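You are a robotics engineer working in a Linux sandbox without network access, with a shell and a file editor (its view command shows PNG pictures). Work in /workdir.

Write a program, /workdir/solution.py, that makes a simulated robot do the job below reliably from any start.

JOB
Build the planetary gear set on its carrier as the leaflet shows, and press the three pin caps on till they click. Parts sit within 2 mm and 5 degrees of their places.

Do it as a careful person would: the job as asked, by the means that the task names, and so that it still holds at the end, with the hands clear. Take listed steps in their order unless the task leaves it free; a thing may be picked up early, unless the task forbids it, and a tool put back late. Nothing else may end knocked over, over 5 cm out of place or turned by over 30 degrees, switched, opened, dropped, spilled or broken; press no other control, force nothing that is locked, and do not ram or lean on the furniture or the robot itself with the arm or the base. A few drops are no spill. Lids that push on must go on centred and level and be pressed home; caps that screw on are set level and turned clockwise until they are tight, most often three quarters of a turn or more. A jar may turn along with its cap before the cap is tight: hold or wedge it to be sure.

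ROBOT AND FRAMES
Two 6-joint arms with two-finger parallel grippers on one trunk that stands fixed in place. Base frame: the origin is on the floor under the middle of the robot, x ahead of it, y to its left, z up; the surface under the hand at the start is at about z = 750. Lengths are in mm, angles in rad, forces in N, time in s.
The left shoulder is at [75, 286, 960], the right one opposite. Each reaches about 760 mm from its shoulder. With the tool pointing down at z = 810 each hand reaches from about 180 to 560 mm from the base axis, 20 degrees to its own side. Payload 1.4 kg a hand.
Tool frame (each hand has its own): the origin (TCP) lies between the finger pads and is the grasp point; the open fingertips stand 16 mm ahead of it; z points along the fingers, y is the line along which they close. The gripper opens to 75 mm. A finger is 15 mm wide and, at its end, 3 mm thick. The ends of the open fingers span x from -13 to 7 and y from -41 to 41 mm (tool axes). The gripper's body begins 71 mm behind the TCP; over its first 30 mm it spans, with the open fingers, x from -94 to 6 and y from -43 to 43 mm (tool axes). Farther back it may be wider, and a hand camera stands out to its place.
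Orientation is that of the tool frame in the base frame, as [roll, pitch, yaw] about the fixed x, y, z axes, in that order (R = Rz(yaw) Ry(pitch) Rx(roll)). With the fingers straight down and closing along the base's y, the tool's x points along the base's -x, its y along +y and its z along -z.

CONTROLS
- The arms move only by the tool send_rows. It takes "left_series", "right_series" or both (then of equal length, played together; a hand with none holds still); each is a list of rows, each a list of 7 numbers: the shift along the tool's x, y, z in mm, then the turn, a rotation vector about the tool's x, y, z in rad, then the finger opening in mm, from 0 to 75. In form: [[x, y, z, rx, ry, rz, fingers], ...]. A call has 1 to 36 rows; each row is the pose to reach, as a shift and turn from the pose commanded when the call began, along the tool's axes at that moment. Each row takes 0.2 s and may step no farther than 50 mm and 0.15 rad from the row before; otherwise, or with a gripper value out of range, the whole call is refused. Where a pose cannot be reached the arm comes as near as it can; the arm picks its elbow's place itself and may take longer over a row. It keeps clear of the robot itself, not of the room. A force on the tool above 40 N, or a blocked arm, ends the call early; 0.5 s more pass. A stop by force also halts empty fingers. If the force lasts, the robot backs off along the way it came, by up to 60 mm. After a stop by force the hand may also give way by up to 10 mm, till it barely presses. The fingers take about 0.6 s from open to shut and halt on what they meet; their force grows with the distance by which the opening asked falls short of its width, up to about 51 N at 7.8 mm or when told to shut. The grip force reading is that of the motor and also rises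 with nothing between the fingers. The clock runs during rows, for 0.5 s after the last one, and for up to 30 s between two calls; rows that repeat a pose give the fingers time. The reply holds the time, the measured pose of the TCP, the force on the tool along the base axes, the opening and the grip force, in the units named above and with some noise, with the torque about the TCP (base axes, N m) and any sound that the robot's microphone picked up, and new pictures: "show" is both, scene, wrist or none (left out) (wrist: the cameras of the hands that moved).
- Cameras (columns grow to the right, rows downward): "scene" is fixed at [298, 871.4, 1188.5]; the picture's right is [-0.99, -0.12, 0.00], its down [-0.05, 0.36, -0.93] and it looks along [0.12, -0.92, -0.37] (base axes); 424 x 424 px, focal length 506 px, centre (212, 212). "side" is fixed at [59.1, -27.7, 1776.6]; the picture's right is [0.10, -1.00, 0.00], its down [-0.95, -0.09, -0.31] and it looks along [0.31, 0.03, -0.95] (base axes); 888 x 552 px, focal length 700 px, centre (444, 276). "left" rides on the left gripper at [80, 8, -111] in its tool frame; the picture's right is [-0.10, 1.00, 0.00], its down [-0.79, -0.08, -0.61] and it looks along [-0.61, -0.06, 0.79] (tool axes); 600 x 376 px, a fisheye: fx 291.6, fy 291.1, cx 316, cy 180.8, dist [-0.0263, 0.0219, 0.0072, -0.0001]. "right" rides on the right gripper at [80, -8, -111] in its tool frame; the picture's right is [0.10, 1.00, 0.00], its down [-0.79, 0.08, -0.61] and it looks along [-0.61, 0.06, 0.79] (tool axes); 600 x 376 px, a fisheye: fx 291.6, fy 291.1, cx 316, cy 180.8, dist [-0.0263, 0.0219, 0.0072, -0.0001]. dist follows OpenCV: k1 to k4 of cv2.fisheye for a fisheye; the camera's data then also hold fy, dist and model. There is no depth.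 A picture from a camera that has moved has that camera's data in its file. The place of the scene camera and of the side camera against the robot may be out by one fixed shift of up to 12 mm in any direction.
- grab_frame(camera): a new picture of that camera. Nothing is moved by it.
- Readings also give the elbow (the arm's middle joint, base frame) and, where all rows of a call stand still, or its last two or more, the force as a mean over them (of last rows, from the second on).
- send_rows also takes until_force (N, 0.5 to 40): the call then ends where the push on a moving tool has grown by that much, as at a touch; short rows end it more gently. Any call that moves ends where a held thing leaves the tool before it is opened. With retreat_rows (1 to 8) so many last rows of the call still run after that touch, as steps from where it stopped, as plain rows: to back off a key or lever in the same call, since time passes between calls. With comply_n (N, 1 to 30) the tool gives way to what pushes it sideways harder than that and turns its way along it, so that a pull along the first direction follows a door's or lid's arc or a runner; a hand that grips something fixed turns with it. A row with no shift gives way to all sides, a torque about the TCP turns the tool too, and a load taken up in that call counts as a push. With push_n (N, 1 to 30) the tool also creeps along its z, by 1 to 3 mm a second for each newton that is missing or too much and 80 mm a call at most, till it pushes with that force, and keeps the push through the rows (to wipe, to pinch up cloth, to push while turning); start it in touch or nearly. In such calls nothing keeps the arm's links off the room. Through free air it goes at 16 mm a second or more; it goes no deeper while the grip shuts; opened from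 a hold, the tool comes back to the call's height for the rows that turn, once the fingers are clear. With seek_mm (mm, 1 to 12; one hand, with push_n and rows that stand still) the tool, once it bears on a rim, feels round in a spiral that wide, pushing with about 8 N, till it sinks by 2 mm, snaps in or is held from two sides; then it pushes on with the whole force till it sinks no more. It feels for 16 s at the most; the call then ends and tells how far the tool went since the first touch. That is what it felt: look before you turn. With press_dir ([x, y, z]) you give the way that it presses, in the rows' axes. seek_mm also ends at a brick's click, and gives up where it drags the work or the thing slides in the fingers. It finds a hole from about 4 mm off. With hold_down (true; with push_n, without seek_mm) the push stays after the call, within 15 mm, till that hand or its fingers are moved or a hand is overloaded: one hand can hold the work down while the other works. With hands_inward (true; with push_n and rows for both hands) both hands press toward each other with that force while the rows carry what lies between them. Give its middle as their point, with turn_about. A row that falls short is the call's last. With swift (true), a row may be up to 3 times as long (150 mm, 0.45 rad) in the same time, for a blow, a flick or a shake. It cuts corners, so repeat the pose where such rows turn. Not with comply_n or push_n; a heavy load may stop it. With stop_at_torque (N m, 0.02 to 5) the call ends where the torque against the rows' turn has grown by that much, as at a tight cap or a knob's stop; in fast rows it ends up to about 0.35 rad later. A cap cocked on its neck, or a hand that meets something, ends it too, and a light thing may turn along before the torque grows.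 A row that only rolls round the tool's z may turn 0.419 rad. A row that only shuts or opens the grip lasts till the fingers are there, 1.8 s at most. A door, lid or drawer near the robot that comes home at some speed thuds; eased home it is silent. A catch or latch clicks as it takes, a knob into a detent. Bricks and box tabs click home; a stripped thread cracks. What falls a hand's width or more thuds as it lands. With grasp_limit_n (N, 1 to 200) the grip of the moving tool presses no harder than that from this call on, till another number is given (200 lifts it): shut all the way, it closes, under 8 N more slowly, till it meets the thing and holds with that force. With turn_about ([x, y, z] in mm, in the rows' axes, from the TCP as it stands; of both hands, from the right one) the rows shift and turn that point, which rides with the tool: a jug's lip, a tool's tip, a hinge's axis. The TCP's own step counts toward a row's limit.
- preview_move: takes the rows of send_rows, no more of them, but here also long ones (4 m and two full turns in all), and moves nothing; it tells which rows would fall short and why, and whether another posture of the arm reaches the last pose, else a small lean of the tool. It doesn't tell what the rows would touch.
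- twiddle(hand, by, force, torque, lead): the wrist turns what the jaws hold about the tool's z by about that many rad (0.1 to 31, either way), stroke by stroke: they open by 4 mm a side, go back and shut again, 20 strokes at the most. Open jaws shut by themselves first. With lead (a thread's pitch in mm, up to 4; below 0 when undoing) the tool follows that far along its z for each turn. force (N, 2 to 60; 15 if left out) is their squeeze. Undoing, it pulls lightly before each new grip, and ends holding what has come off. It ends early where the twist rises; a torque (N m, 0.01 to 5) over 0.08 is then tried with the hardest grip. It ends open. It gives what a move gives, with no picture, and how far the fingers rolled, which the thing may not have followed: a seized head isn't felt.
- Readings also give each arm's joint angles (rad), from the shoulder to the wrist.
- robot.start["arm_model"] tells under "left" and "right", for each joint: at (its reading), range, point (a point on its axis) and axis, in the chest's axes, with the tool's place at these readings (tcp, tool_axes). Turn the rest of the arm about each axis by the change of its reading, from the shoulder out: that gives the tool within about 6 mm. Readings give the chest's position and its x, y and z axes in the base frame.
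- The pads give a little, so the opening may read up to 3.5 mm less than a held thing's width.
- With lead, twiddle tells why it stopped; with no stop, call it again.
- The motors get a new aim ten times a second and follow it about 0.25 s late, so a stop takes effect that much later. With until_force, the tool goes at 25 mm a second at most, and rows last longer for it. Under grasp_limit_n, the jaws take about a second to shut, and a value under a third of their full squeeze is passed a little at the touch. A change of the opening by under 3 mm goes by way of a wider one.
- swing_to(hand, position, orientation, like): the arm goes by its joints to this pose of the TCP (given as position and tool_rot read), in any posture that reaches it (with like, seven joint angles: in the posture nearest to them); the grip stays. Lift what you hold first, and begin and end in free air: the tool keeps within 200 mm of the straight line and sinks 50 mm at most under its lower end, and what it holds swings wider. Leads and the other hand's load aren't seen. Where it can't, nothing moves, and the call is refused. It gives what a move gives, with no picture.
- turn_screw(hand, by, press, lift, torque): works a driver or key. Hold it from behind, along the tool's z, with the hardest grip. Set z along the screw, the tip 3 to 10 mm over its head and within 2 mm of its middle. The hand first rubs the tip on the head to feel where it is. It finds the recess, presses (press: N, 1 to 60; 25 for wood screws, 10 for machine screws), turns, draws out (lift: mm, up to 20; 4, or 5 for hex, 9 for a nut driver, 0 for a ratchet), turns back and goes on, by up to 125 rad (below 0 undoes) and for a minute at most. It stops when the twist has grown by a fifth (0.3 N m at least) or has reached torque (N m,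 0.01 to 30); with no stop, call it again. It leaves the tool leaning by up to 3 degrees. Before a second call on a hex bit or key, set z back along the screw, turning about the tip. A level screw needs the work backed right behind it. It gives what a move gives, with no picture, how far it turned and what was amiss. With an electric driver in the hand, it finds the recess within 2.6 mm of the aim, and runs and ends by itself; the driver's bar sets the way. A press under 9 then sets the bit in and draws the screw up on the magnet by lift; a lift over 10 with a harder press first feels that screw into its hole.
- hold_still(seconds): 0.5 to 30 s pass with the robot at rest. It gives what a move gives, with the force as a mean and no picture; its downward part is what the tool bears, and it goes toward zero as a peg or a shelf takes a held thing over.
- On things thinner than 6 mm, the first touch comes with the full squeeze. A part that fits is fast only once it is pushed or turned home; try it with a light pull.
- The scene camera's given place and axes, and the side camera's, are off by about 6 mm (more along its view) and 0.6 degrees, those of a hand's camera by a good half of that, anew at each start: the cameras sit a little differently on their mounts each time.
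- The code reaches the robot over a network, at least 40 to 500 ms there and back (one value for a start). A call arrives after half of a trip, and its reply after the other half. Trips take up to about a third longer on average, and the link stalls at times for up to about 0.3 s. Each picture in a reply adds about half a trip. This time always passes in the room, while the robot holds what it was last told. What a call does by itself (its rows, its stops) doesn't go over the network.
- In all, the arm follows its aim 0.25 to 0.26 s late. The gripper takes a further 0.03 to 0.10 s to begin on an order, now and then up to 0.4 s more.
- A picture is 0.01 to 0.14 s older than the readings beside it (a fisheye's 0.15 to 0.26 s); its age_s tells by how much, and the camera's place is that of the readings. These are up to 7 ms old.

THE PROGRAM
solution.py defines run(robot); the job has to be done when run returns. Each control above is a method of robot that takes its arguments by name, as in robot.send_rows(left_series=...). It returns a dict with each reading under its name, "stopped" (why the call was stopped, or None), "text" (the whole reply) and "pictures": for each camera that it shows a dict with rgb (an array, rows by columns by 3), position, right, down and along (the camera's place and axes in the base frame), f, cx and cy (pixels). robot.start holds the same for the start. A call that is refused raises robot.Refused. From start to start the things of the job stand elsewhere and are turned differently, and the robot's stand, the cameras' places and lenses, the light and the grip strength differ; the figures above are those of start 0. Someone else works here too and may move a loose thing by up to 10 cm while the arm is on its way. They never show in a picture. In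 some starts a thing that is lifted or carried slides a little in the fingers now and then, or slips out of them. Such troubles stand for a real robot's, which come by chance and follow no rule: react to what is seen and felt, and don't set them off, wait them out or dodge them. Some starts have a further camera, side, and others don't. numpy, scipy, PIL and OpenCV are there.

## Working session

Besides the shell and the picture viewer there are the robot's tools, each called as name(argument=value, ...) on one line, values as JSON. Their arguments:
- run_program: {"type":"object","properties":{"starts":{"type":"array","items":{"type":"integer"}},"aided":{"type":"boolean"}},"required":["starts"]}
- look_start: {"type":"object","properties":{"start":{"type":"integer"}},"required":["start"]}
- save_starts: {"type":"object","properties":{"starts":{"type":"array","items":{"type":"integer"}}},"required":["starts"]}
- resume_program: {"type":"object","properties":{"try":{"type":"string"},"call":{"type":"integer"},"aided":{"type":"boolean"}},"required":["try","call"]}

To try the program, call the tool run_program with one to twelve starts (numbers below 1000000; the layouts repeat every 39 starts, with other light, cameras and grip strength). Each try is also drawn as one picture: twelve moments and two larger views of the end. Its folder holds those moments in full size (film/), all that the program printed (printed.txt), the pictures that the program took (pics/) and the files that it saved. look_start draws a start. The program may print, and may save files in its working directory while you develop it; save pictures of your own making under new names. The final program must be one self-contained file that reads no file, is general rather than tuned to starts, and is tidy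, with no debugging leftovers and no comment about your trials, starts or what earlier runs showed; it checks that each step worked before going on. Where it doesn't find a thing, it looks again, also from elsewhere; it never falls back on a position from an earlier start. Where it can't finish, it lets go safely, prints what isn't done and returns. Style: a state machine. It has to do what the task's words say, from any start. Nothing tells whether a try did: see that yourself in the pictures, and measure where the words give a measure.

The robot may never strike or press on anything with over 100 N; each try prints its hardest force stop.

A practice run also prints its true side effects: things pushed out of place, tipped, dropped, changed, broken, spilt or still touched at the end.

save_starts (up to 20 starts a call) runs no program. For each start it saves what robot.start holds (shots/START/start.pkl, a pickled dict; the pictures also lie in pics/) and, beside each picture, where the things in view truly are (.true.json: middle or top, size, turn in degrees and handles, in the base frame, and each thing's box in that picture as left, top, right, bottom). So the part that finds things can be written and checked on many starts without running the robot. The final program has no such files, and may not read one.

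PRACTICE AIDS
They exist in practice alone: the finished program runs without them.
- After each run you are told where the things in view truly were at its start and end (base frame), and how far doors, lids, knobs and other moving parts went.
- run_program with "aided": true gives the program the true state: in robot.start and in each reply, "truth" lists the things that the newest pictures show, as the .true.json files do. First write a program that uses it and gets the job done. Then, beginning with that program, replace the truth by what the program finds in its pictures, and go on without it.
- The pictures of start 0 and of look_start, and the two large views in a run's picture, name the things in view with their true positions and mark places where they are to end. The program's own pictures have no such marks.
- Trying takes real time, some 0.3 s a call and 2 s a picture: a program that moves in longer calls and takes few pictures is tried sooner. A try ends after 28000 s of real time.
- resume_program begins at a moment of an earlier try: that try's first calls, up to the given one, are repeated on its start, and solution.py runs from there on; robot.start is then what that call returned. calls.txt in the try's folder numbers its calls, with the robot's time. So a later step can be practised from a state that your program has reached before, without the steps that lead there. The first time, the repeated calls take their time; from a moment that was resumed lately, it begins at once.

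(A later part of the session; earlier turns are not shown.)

View /workdir/check_033.png

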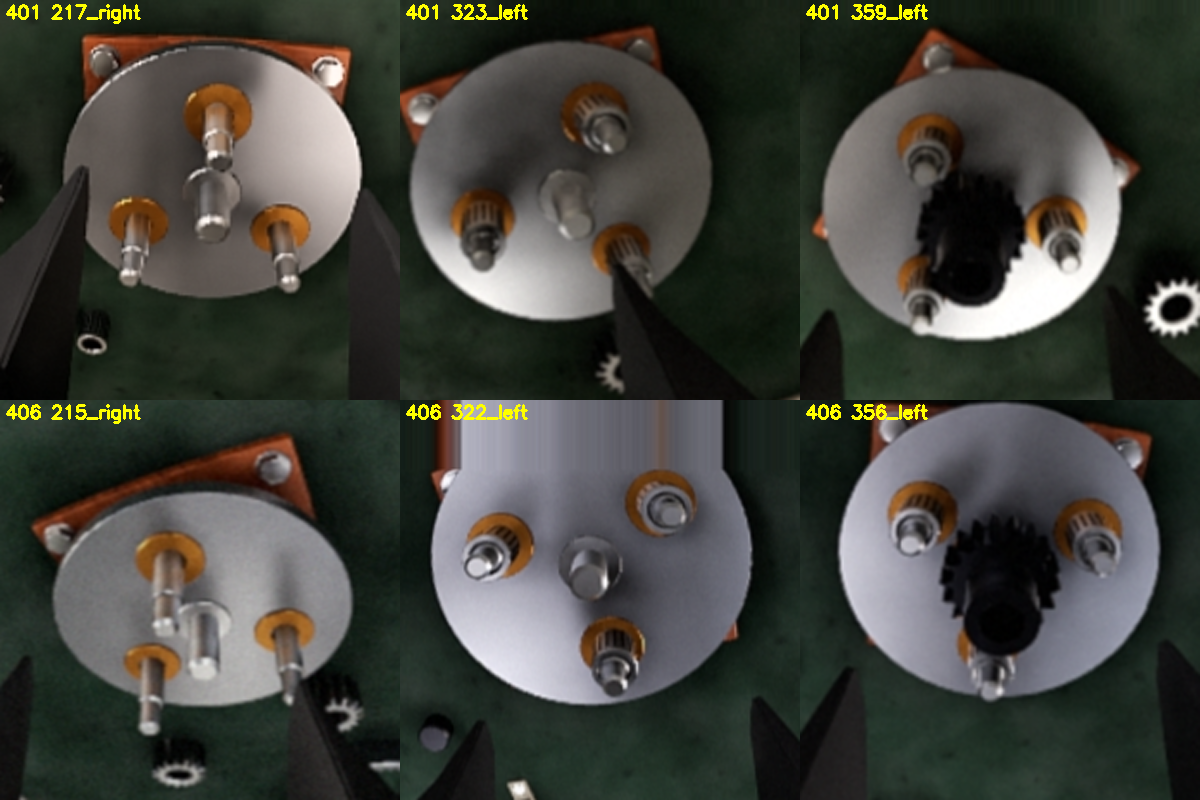

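```bash
cd /workdir && for s in $(seq 400 411); do echo "== $s ($(tail -1 runs/033_start$s/calls.txt)) $(cmp -s solution.py runs/033_start$s/solution.py && echo same)"; cat runs/033_start$s/printed.txt; done; echo; grep -n -i -E "open\(|imwrite|imread|pickle|truth|debug|trial|start [0-9]|earlier run|TODO|np\.save|np\.load" solution.py; grep -n -i "click" solution.py; python3 -m pyflakes solution.py 2>/dev/null | head
```

```text
== 400 (720 1720.7 s send_rows) same
Setback: the fingers did not close on the planet
== 401 (632 1652.4 s send_rows) same
== 402 (679 1727.8 s send_rows) same
== 403 (678 1712.9 s send_rows) same
Setback: stopped in row 7 (right hand): the held thing left the tool; the commanded pose is now the measured one
== 404 (772 1932.4 s send_rows) same
Setback: stopped in row 6 (left hand): the held thing left the tool; the commanded pose is now the measured one
Setback: the cap is no longer there
Setback: the cap is no longer there
Setback: the cap is no longer there
Setback: the cap is no longer there
== 405 (635 1580.9 s send_rows) same
Setback: the bearing is no longer there
== 406 (610 1480.4 s send_rows) same
== 407 (650 1615.0 s send_rows) same
Setback: stopped in row 11 (left hand): the held thing left the tool; the commanded pose is now the measured one
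== 408 (652 1686.0 s send_rows) same
Setback: stopped in row 13 (left hand): the held thing left the tool; the commanded pose is now the measured one
== 409 (677 1715.0 s send_rows) same
Setback: stopped in row 1 (right hand): the held thing left the tool; the commanded pose is now the measured one
Setback: the planet is no longer there
Setback: the fingers met something on their way round the planet
== 410 (746 1822.9 s send_rows) same
Setback: stopped in row 8 (left hand): the held thing left the tool; the commanded pose is now the measured one
== 411 (683 1841.2 s send_rows) same

923:        self.drift, self.sway_angle, self.clicked = np.zeros(6), 0.0, False
936:        self.clicked |= any(word in str(reply.get("heard", "")) for word in ("snap", "click"))
1581:    """Push a cap down until it clicks. Returns whether it did."""
1585:        if not arm.clicked:
1587:    return arm.clicked
1594:    arm.clicked = False
```

```bash
cd /workdir && sed -n '1440,1896p' solution.py
```

```text
class Load:
    """A part in the fingers."""
    arm: Arm
    kind: Kind
    grip: Grip
    expected: np.ndarray    # its pose in the tool's frame, from where the fingers closed
    held: np.ndarray        # the same, from pictures
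    support: float = 0.1    # of the fit that this rests on

    def still_there(self):
        return abs(self.arm.opening - self.kind.hold.width + 1) < 4

    def check(self):
        if not self.still_there():
            raise Setback(f"the {self.kind.name} has slipped out")

    def tool_for(self, grip, pose, height=0.0, turn=0.0):
        """The tool's pose that brings the part to this height over a pose."""
        heading = grip.heading + turn
        if self.kind is SPIDER and pose[2, 3] > TABLE + 1:
            heading -= wrapped(yaw_of(frame(tool_axes(grip.heading, grip.lean)) @ self.held) - yaw_of(pose), 2 * np.pi / 3)
        axes = tool_axes(heading, grip.lean)
        return frame(axes, pose[:3, 3] + height * UP - axes @ self.held[:3, 3])

    def gauge(self, view=None):
        """See how the part lies in the fingers, unless an earlier picture has shown that clearly."""
        if self.support < CLEAR_SIGHT:
            view = view or self.arm.look()[0]
            fit = fit_shape(view, self.kind, view.tool @ self.expected, spread_of(2, 0.2, 0.7 * DEG, 2 * DEG), 8)
            if fit.support > self.support + 0.15:
                self.held, self.support = inverse(view.tool) @ fit.pose, fit.support

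    def watch(self, carrier=None):
        """See whether the part has slid down in the fingers and, in the same picture, where the hand is over the carrier."""
        self.check()
        kind, view = self.kind, self.arm.look()[0]
        self.gauge(view)
        pose, spread = view.tool @ self.held, spread_of(0.3, 2, 0.7 * DEG, 1 * DEG)
        slides = np.arange(0, np.clip(kind.height - kind.hold.tips - 3, 1, 10), 3)
        fits = [fit_shape(view, kind, raised(pose, -slide), spread, 2) for slide in slides]
        fit = max(fits, key=lambda fit: fit.support - 0.12 * (pose[2, 3] - fit.pose[2, 3] > 3.5))
        if fit.support > 0.18 and pose[2, 3] - fit.pose[2, 3] > 3.5:
            self.held, self.support = inverse(view.tool) @ fit.pose, fit.support
        if carrier:
            fit = take_bearings(self.arm, view, carrier, kind, view.tool @ self.held)
            if fit.seen > 0.1 and fit.support < 0.15:
                raise Setback("the carrier is not where it was")

    def righted(self, grip):
        """A fallen bearing as the upright one that it is once the hand has leant over to this grip."""
        axes = tool_axes(0, self.grip.lean - np.sign(self.grip.lean) * np.pi / 2).T
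        held = frame(axes, carry(self.held, BEARING.radius * UP) - axes[:, 2] * BEARING.height / 2)
        return Load(self.arm, BEARING, grip, held, held, support=1.0)

    def bring(self, goal):
        """Carry the part to a pose of the tool, slowly and low, so that it has not far to fall if it slips."""
        arm, mat = self.arm, self.arm.world.mat
        underside = polar(self.kind.radius * np.array([[0.5], [1]]), AROUND).reshape(-1, 3)
        points = np.vstack([hand_points(arm.opening), carry(self.held, underside)])
        skyline = mat.skyline(arm.world.standing())

        def rise(pose):
            places = carry(pose, points)
            return np.max(mat.at(skyline, places) - places[:, 2]) + CARRY_GAP + 1.5 * self.kind.hold.sag

        arm.travel(goal, self.grip.carry_height, 20, rise)

    def release(self):
        self.arm.relax(self.kind.hold.weight * self.still_there(), self.held[:3, 3])
        self.arm.grip(max(self.kind.hold.width, self.arm.opening) + 8)


def pick_up(arm, grip, part):
    """Close the fingers on a part where a last look shows it."""
    kind = part.kind
    seen = part.pose if part.perched else upright([*part.place, TABLE], yaw_of(part.pose))
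    arm.order = kind.hold.width + 2 * FINGER_ROOM
    arm.travel(raised(grip.pose(seen), kind.height - kind.hold.tips + 17 + 12 * part.aslant), SAFE_HEIGHT)
    if not part.aslant:
        view, _ = arm.look()
        fit = fit_shape(view, kind, seen, spread_of(4, 0.5, 0.5 * DEG, 3 * DEG), 10)
        if fit.support < 0.22:
            raise Setback(f"the {kind.name} is no longer there")
        seen = upright([*fit.pose[:2, 3], seen[2, 3]], yaw_of(fit.pose))
    goal = grip.pose(seen)
    if kind is WASHER:
        arm.descend(raised(goal, -6), free=10, push=2.5, sway=1.2)
    elif arm.descend(goal, sway=1.5) > 4:
        raise Setback(f"the fingers met something on their way round the {kind.name}")
    held = inverse(arm.pose) @ seen
    held[1, 3] = grip.side * kind.hold.aside
    if kind is RING:
        held[0, 3] = (inverse(goal) @ seen)[0, 3] - 4
    load = Load(arm, kind, grip, held, held)
    arm.grip(0)
    if not load.still_there():
        load.release()
        raise Setback(f"the fingers did not close on the {kind.name}")
    if kind is not CAP:     # which cannot be told from its shadow until it is lifted
        load.gauge()
    return load


def set_down(load, grip, spot):
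    """Stand the part on the table. Returns its pose."""
    arm = load.arm
    load.bring(load.tool_for(grip, spot, 22 + load.kind.hold.sag))
    load.watch()
    arm.descend(load.tool_for(grip, spot, -6), free=10, push=2, sway=1.2, point=load.held[:3, 3])
    load.check()
    pose = arm.pose @ load.held
    load.release()
    return upright([*pose[:2, 3], TABLE], yaw_of(pose))


def feel_for_pin(load, hover):
    """Push a part with a wide bore against the pin inside it from three sides. Returns how far off the pin is."""
    arm, point = load.arm, load.held[:3, 3]
    arm.descend(hover, free=11, point=point)
    wanted, places = arm.reading_for(hover), []
    for way in polar(1, np.arange(3) * 2 * np.pi / 3):
        arm.wiggle(arm.pushing(shifted(wanted, 4 * way), 1.2 * way - UP, point))
        places.append(carry(arm.reading, point) - carry(wanted, point))
    return np.mean(places, 0) * [1, 1, 0]


def lower(load, goal, free):
    """Lower the part towards a goal, rocking it wherever it is held up. Returns the height at which it ends."""
    arm, point, hold, stalls = load.arm, load.held[:3, 3], load.kind.hold, 0
    height = arm.descend(goal, free, point=point)
    while height > SEATED + 3 and stalls < 2 and load.still_there():
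        before, height = height, arm.rock(goal, point, hold.tilt * DEG, hold.twist * DEG)
        if height < before - 2.5:
            height = arm.descend(goal, np.inf, point=point)
        else:
            stalls += 1
    load.check()
    return height


def press(load):
    """Push a cap down until it clicks. Returns whether it did."""
    arm = load.arm
    level = arm.reading
    for force in np.arange(6, SNAP_LIMIT, 2.5):
        if not arm.clicked:
            arm.send(arm.line_to(arm.pushing(level, -force * UP, load.held[:3, 3]), 3))
    return arm.clicked


def insert(load, grip, carrier, step):
    """Lower the part onto its seat; where it does not go in, lift it and try a little aside."""
    arm, kind, entry = load.arm, load.kind, step.entry - step.seat[2]
    load.bring(load.tool_for(grip, carrier.pose @ upright(step.seat), min(HOVER, entry + 34)))
    arm.clicked = False
    for ahead, aside, turn in ATTEMPTS:
        load.watch(carrier)
        arm.descend(load.tool_for(grip, carrier.pose @ upright(step.seat), entry + 8))
        load.watch(carrier)
        seat, turn = carrier.pose @ upright(step.seat), turn * kind.hold.twist * DEG
        target, free = shifted(seat, spin(grip.heading * UP) @ [ahead, aside, 0]), entry + 4
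        if kind is PLANET:
            target, free = shifted(seat, feel_for_pin(load, load.tool_for(grip, seat, 23, turn))), np.inf
        goal = load.tool_for(grip, target, -3, turn)
        height = lower(load, goal, free) - 3
        if height < SEATED and (kind is not CAP or press(load)):
            return
        arm.relax()
        arm.wiggle(raised(arm.aim, entry + 20 + kind.hold.sag - height))
    raise Setback(f"the {kind.name} does not go in")


def on_seat(arm, carrier, step):
    """How well a new picture shows the step's part on its seat. A planet has to hide the washer under it."""
    kind, view = step.kind, arm.look()[0]
    base = take_bearings(arm, view, carrier, kind, carrier.pose @ upright(step.seat))
    seat = base.pose @ upright(step.seat)
    fit = fit_shape(view, kind, seat, spread_of(0.3, 1.5, 0.5 * DEG, 1 * DEG), 2, [(base.pose, carrier.shape.solids)])
    if kind is PLANET:
        washer = carry(seat, polar(10.3, AROUND))
        orange = sample(view.cues()[..., TopView.ORANGE], view.project(washer))
        return max(fit.support, LIKELY) * (view.shows(washer).mean() > 0.6 and np.mean(orange > 0.5) < 0.1)
    return fit.support * (fit.pose[2, 3] - seat[2, 3] < SEATED)


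def sight_core(arm, carrier):
    """A new view, and the carrier's pose in it by what lies within the ring."""
    view = arm.look()[0]
    pose = take_bearings(arm, view, carrier, RING, carrier.pose).pose
    core = fit_shape(view, carrier.shape.core, upright(pose[:3, 3], yaw_of(pose)), spread_of(3, 2, 0.3 * DEG, 2 * DEG), 7)
    if core.support < 0.2:
        raise Setback("the gears do not show clearly")
    return view, core.pose


def measure_ring(arm, carrier):
    """The ring's offset from the carrier's axis, from two views; each is surest across its line of sight."""
    outline, weights, total = replace(carrier.shape, edges=RING_OUTLINE), np.zeros((3, 3)), np.zeros(3)
    for askew in (45, -45):
        pose = vantage(arm, carrier.pose[:3, 3] + RING.height * UP, 220, askew * DEG)
        if pose is not None:
            arm.travel(pose, SAFE_HEIGHT)
            view, core = sight_core(arm, carrier)
            ring = fit_shape(view, outline, core, spread_of(3, 0.02, 0.01 * DEG, 2 * DEG), 7)
            across = unit(np.cross(UP, view.eye - core[:3, 3]))
            weight = (np.outer(across, across) + 0.3 * np.eye(3)) * ring.good(0.3, 0.2)
            weights, total = weights + weight, total + weight @ (ring.pose - core)[:3, 3]
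    if not weights.any():
        raise Setback("there is no clear view of the ring")
    return np.linalg.solve(weights, total) * [1, 1, 0]


def push_ring(arm, start, carrier, shift):
    """Push the ring along with the back of a finger, ever harder, but never aiming farther on than it has yet to go."""
    way, arm.order = unit(shift), 0.0
    arm.travel(raised(start, 28), SAFE_HEIGHT)
    take_bearings(arm, arm.look()[0], carrier, RING, carrier.pose)
    if arm.descend(start, sway=1.5) > 5:
        raise Setback("the fingers met something beside the ring")
    back, touch = arm.aim, arm.reading_for(shifted(start, RUN_UP * way))
    softness, force, places = (arm.pushing(touch, way, FINGERTIP) - touch)[:3, 3] @ way, 1.2, []
    while force < PUSH_LIMIT:
        arm.send(arm.line_to(arm.pushing(touch, force * way, FINGERTIP), 2))
        view, core = sight_core(arm, carrier)
        places.append((view.tool - core)[:3, 3] @ way)
        left = length(shift) - (places[-1] - np.median(places[:4]))
        if left < 0.3:
            break
        force += np.clip(left, 0.8, 2.5) / softness
    arm.send(arm.line_to(back, 4))
    arm.shift(40 * UP, 8)
    arm.grip(FULL_OPEN)


# ---------------------------------------------------------------- the job

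PATIENCE = 10               # setbacks borne in one step
MISSES = 6                  # parts of the map that may fail to show before the table is surveyed anew
SURVEYS = 3                 # such surveys for one step
TOLERANCE = 2.0             # how far off its place a part may end
CENTRED = 1.1               # a ring that is farther off is pushed back
MEASURINGS = 5              # of the ring, with a push between one and the next


class Job:
    """The state machine: each state is a method that returns the next one."""

    def __init__(self, robot):
        self.robot, self.world = robot, World()
        self.arms = [Arm(robot, hand, self.world) for hand in HANDS]
        self.steps, self.parked, self.clues = list(LEAFLET), [], []
        self.setbacks = self.misses = self.surveys = self.measurings = 0
        self.carrier = self.part = self.route = self.load = None
        self.ring_error = np.inf

    def run(self):
        state = self.calibrate
        while state:
            try:
                state = state()
            except (Setback, self.robot.Refused, np.linalg.LinAlgError) as trouble:
                print("Setback:", trouble)
                self.setbacks += 1
                if self.setbacks >= PATIENCE + 6:
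                    return
                state = self.recover if self.setbacks < PATIENCE + 3 else self.give_up

    @property
    def seat(self):
        return self.carrier.pose @ upright(self.steps[0].seat)

    def park(self, arm):
        if arm not in self.parked:
            side = 1 if arm.hand == "left" else -1
            arm.travel(frame(tool_axes(side * 30 * DEG, 10 * DEG), [280, side * 420, 1000]), SAFE_HEIGHT)
            self.parked.append(arm)

    def use(self, arm):
        """Clear the way for this arm."""
        for other in self.arms:
            if other is not arm:
                self.park(other)
        self.parked = [other for other in self.parked if other is not arm]
        return arm

    def look_at(self, arm, target, distance, askew=0.0):
        """Observe a point from above, if the arm can. Returns the parts that it saw."""
        pose = vantage(arm, target, distance, askew)
        if pose is None:
            return []
        self.use(arm).travel(pose, SAFE_HEIGHT)
        if arm.order < FULL_OPEN:
            arm.grip(FULL_OPEN)
        return observe(arm)

    def all_found(self, kind):
        return sum(part.belief > 1 for part in self.world.of_kind(kind)) >= sum(step.kind is kind for step in self.steps)

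    # ------------------------------------------------------------ states

    def calibrate(self):
        for arm in self.arms:
            self.carrier = calibrate_arm(self.use(arm), self.carrier)
        return self.survey

    def survey(self):
        for arm in reversed(self.arms):
            survey_side(self.use(arm), self.surveys)
        return self.choose

    def choose(self):
        """Settle on the part for the next step."""
        if (not self.steps or self.steps[0].kind is SPIDER) and self.ring_error > CENTRED and self.measurings < MEASURINGS:
            return self.centre
        if not self.steps:
            return self.finish
        if self.setbacks >= PATIENCE:
            return self.give_up
        kind = self.steps[0].kind
        kinds = (kind, FALLEN) if kind is BEARING and not self.all_found(kind) else (kind,)
        self.world.sought = [other for other in LOOSE if other is not FALLEN or other in kinds]
        if self.clues:
            return self.search
        for self.part in self.world.of_kind(*kinds) if self.misses < MISSES else ():
            self.route = plan(self.arms, self.part, self.seat)
            if self.route:
                return self.inspect
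        self.misses, self.surveys = 0, self.surveys + 1
        return self.survey if self.surveys <= SURVEYS else self.give_up

    def search(self):
        """Look round the place where a part was lost."""
        target = np.array([*self.clues.pop(), TABLE])
        arm = min(self.arms, key=lambda arm: length(target - arm.chain.base) - 80 * (arm not in self.parked))
        for distance, askew in ((300, 0), (260, 45), (260, -45)):
            if not self.all_found(self.steps[0].kind):
                self.look_at(arm, target, distance, askew * DEG)
        return self.choose

    def inspect(self):
        """Make sure from close by that the part is what and where the map says; a washer's slant takes two views."""
        part, arm, sightings = self.part, self.route.arm, 0
        for askew in (0, 40, -40):
            sightings += part in self.look_at(arm, part.pose[:3, 3], 215, askew * DEG)
            sure = sightings > (part.kind is WASHER) and part.belief > 1.5
            if sure or not part.present:
                break
        self.route = sure and plan(self.arms, part, self.seat)
        if self.route:
            return self.pick
        part.present, self.clues, self.misses = False, [part.place], self.misses + 1
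        return self.choose

    def pick(self):
        arm, part = self.use(self.route.arm), self.part
        self.world.failures.append((part.place, self.route.pick.heading))
        self.load = pick_up(arm, self.route.pick, part)
        part.present = False
        self.world.mat.vacate(part)
        arm.relax()
        arm.shift(25 * UP, 6)
        self.load.check()
        self.load.gauge()
        if part.kind is FALLEN:
            self.load = self.load.righted(self.route.put)
        return self.place if self.route.final else self.set_aside

    def set_aside(self):
        pose = set_down(self.load, self.route.put, self.route.goal)
        self.world.parts.append(Part(self.load.kind, pose, belief=5, handed=True))
        self.load = None
        return self.choose

    def place(self):
        load, arm, step = self.load, self.load.arm, self.steps[0]
        self.world.failures.append((self.seat[:2, 3], self.route.put.heading))
        insert(load, self.route.put, self.carrier, step)
        load.release()
        self.load = None
        arm.shift((step.entry - step.seat[2] + 20) * UP, 8)
        return self.check

    def check(self, needed=LIKELY):
        """See that the part has stayed on its seat, from other sides if need be."""
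        step, arm = self.steps[0], self.route.arm
        arm.grip(FULL_OPEN)
        seen = on_seat(arm, self.carrier, step) >= needed
        for askew in (0, 50, -50):
            pose = None if seen else vantage(arm, self.seat[:3, 3], 190, askew * DEG)
            if pose is not None:
                arm.travel(pose, SAFE_HEIGHT)
                seen = on_seat(arm, self.carrier, step) >= needed
        if not seen:
            self.clues.append(self.carrier.place)
            raise Setback(f"the {step.kind.name} is not on its seat")
        self.carrier.build_on(self.steps.pop(0))
        self.world.failures, self.clues = [], []
        self.setbacks = self.misses = self.surveys = self.measurings = 0
        self.ring_error = np.inf
        return self.choose

    def check_fallen(self):
        """A part that was lost over the carrier may have slid down onto its seat."""
        self.look_at(self.route.arm, self.seat[:3, 3], 230)
        return self.check(SURE)

    def centre(self):
        """The ring has play in its teeth: measure it, and push it back if it is off the carrier's axis."""
        self.measurings += 1
        offset = measure_ring(self.use(self.route.arm), self.carrier)
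        self.ring_error = length(offset)
        if self.ring_error > CENTRED and self.measurings < MEASURINGS:
            arm, start, shift = plan_push(self.arms, self.carrier, offset)
            push_ring(self.use(arm), start, self.carrier, shift)
        return self.choose

    def recover(self):
        """Get a hand that still holds its part rid of it, and begin the step anew."""
        load = self.load
        if load and load.still_there():
            load.arm.relax()
            obstacles = self.world.standing()
            self.world.mat.refresh(obstacles)
            for spot in islice(free_spots(self.world, load.kind, self.part.place), 12):
                for grip in grips_at(load.arm, load.kind, spot, load.grip.lean, load.grip.side, AROUND, obstacles):
                    self.route = Route(load.arm, load.grip, grip, spot, 0)
                    return self.set_aside
            raise Setback(f"there is no place for the {load.kind.name}")
        if load:
            self.clues, self.load = [self.part.place, load.arm.pose[:2, 3]], None
            load.release()
            if load.kind is not CAP and length(self.clues[-1] - self.carrier.place) < CARRIER.radius:
                return self.check_fallen
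        for arm in self.arms:
            if not arm.order:
                arm.grip(arm.opening + 2 * FINGER_ROOM)
        return self.choose if self.carrier else self.calibrate

    def give_up(self):
        if self.load:
            load, self.load = self.load, None
            load.arm.descend(raised(load.arm.pose, TABLE - load.arm.pose[2, 3]), free=np.inf)
            load.release()
        return self.finish

    def finish(self):
        for arm in self.arms:
            self.park(arm)


def run(robot):
    job = Job(robot)
    job.run()
    for step in job.steps:
        print(f"Not done: a {step.kind.name} is not in its place")
    if job.ring_error > TOLERANCE:
        print("Not done: the ring has not been seen centred")
```

```bash
cd /workdir && cat > /tmp/chk2.py <<'E'
import cv2, numpy as np
tiles=[]
for s in range(400,412):
    im=cv2.imread(f'runs/033_start{s}/film.png')[600:1000,120:520].copy()
    import glob
    f=sorted(glob.glob(f'runs/033_start{s}/film/*.png'))[-1]
    im=cv2.resize(cv2.imread(f),(400,400),interpolation=cv2.INTER_AREA)
    cv2.putText(im,str(s),(5,22),0,0.8,(0,255,255),2); tiles.append(im)
cv2.imwrite('check_033_ends.png',np.vstack([np.hstack(tiles[i:i+4]) for i in (0,4,8)]))
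E
python3 /tmp/chk2.py
```

```text
(no output)
```

View /workdir/check_033_ends.png

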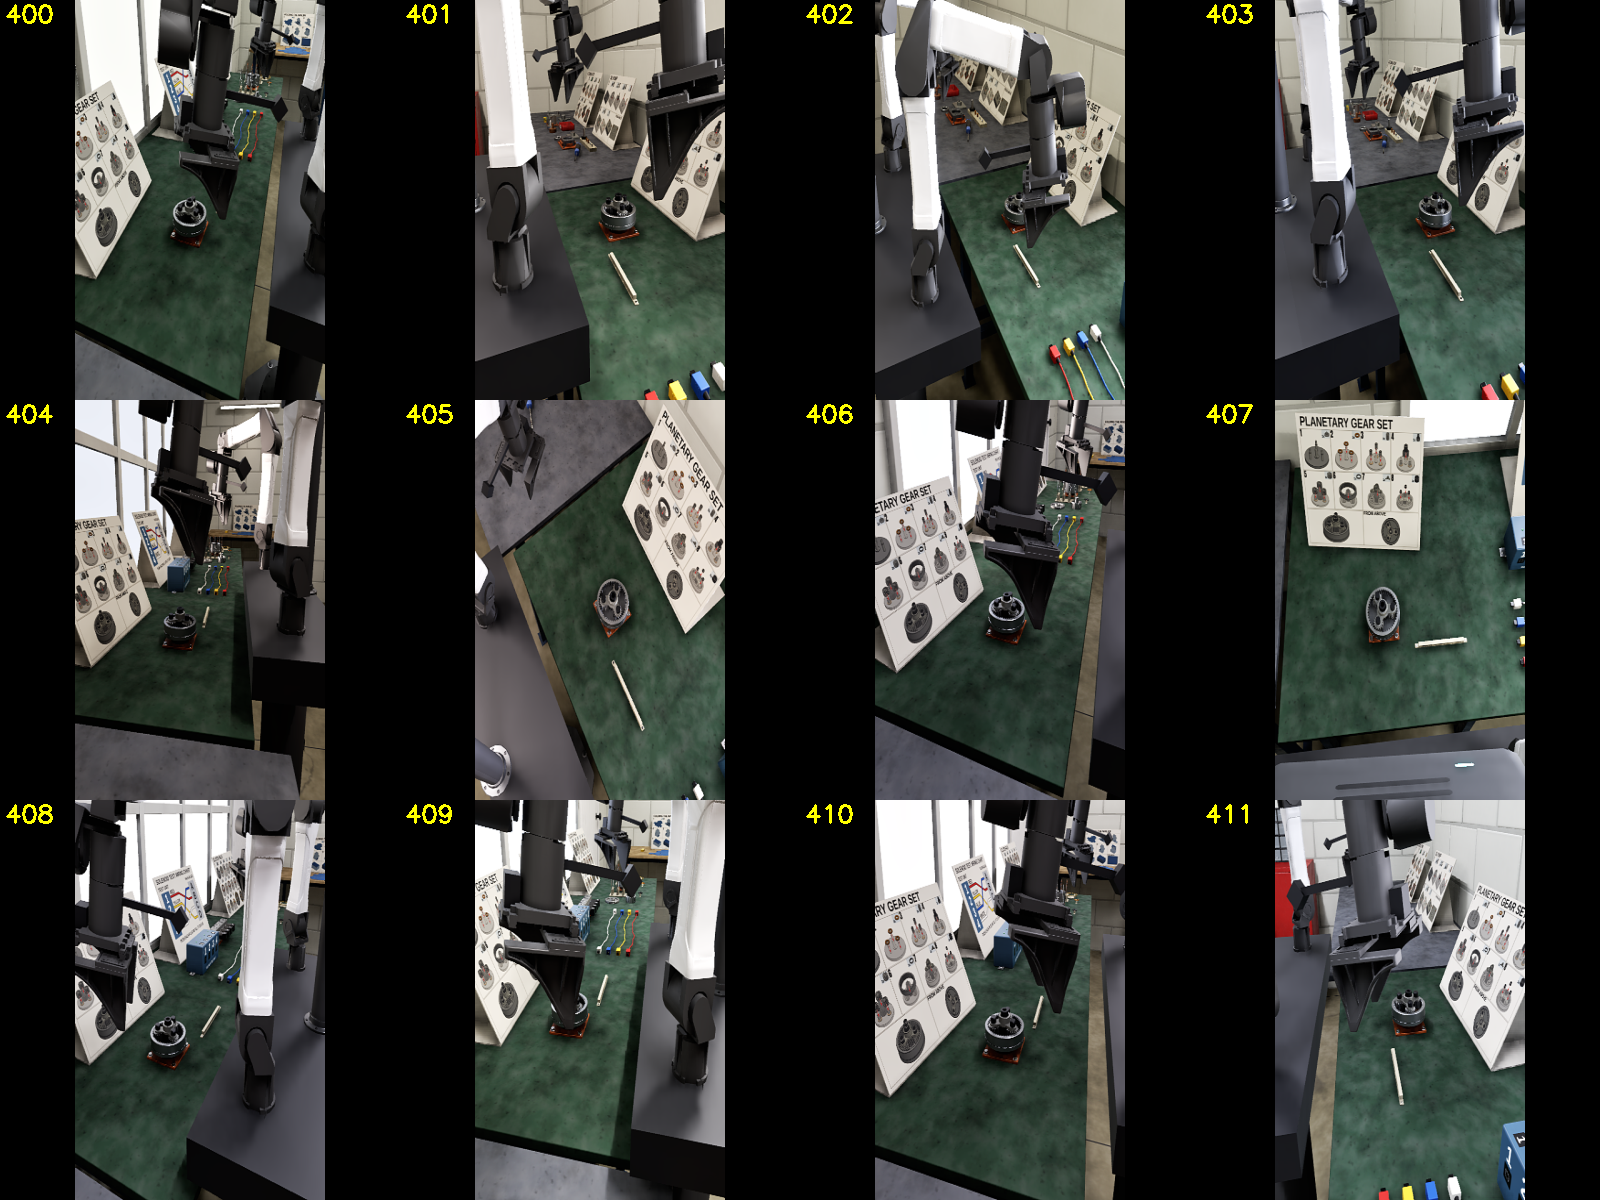

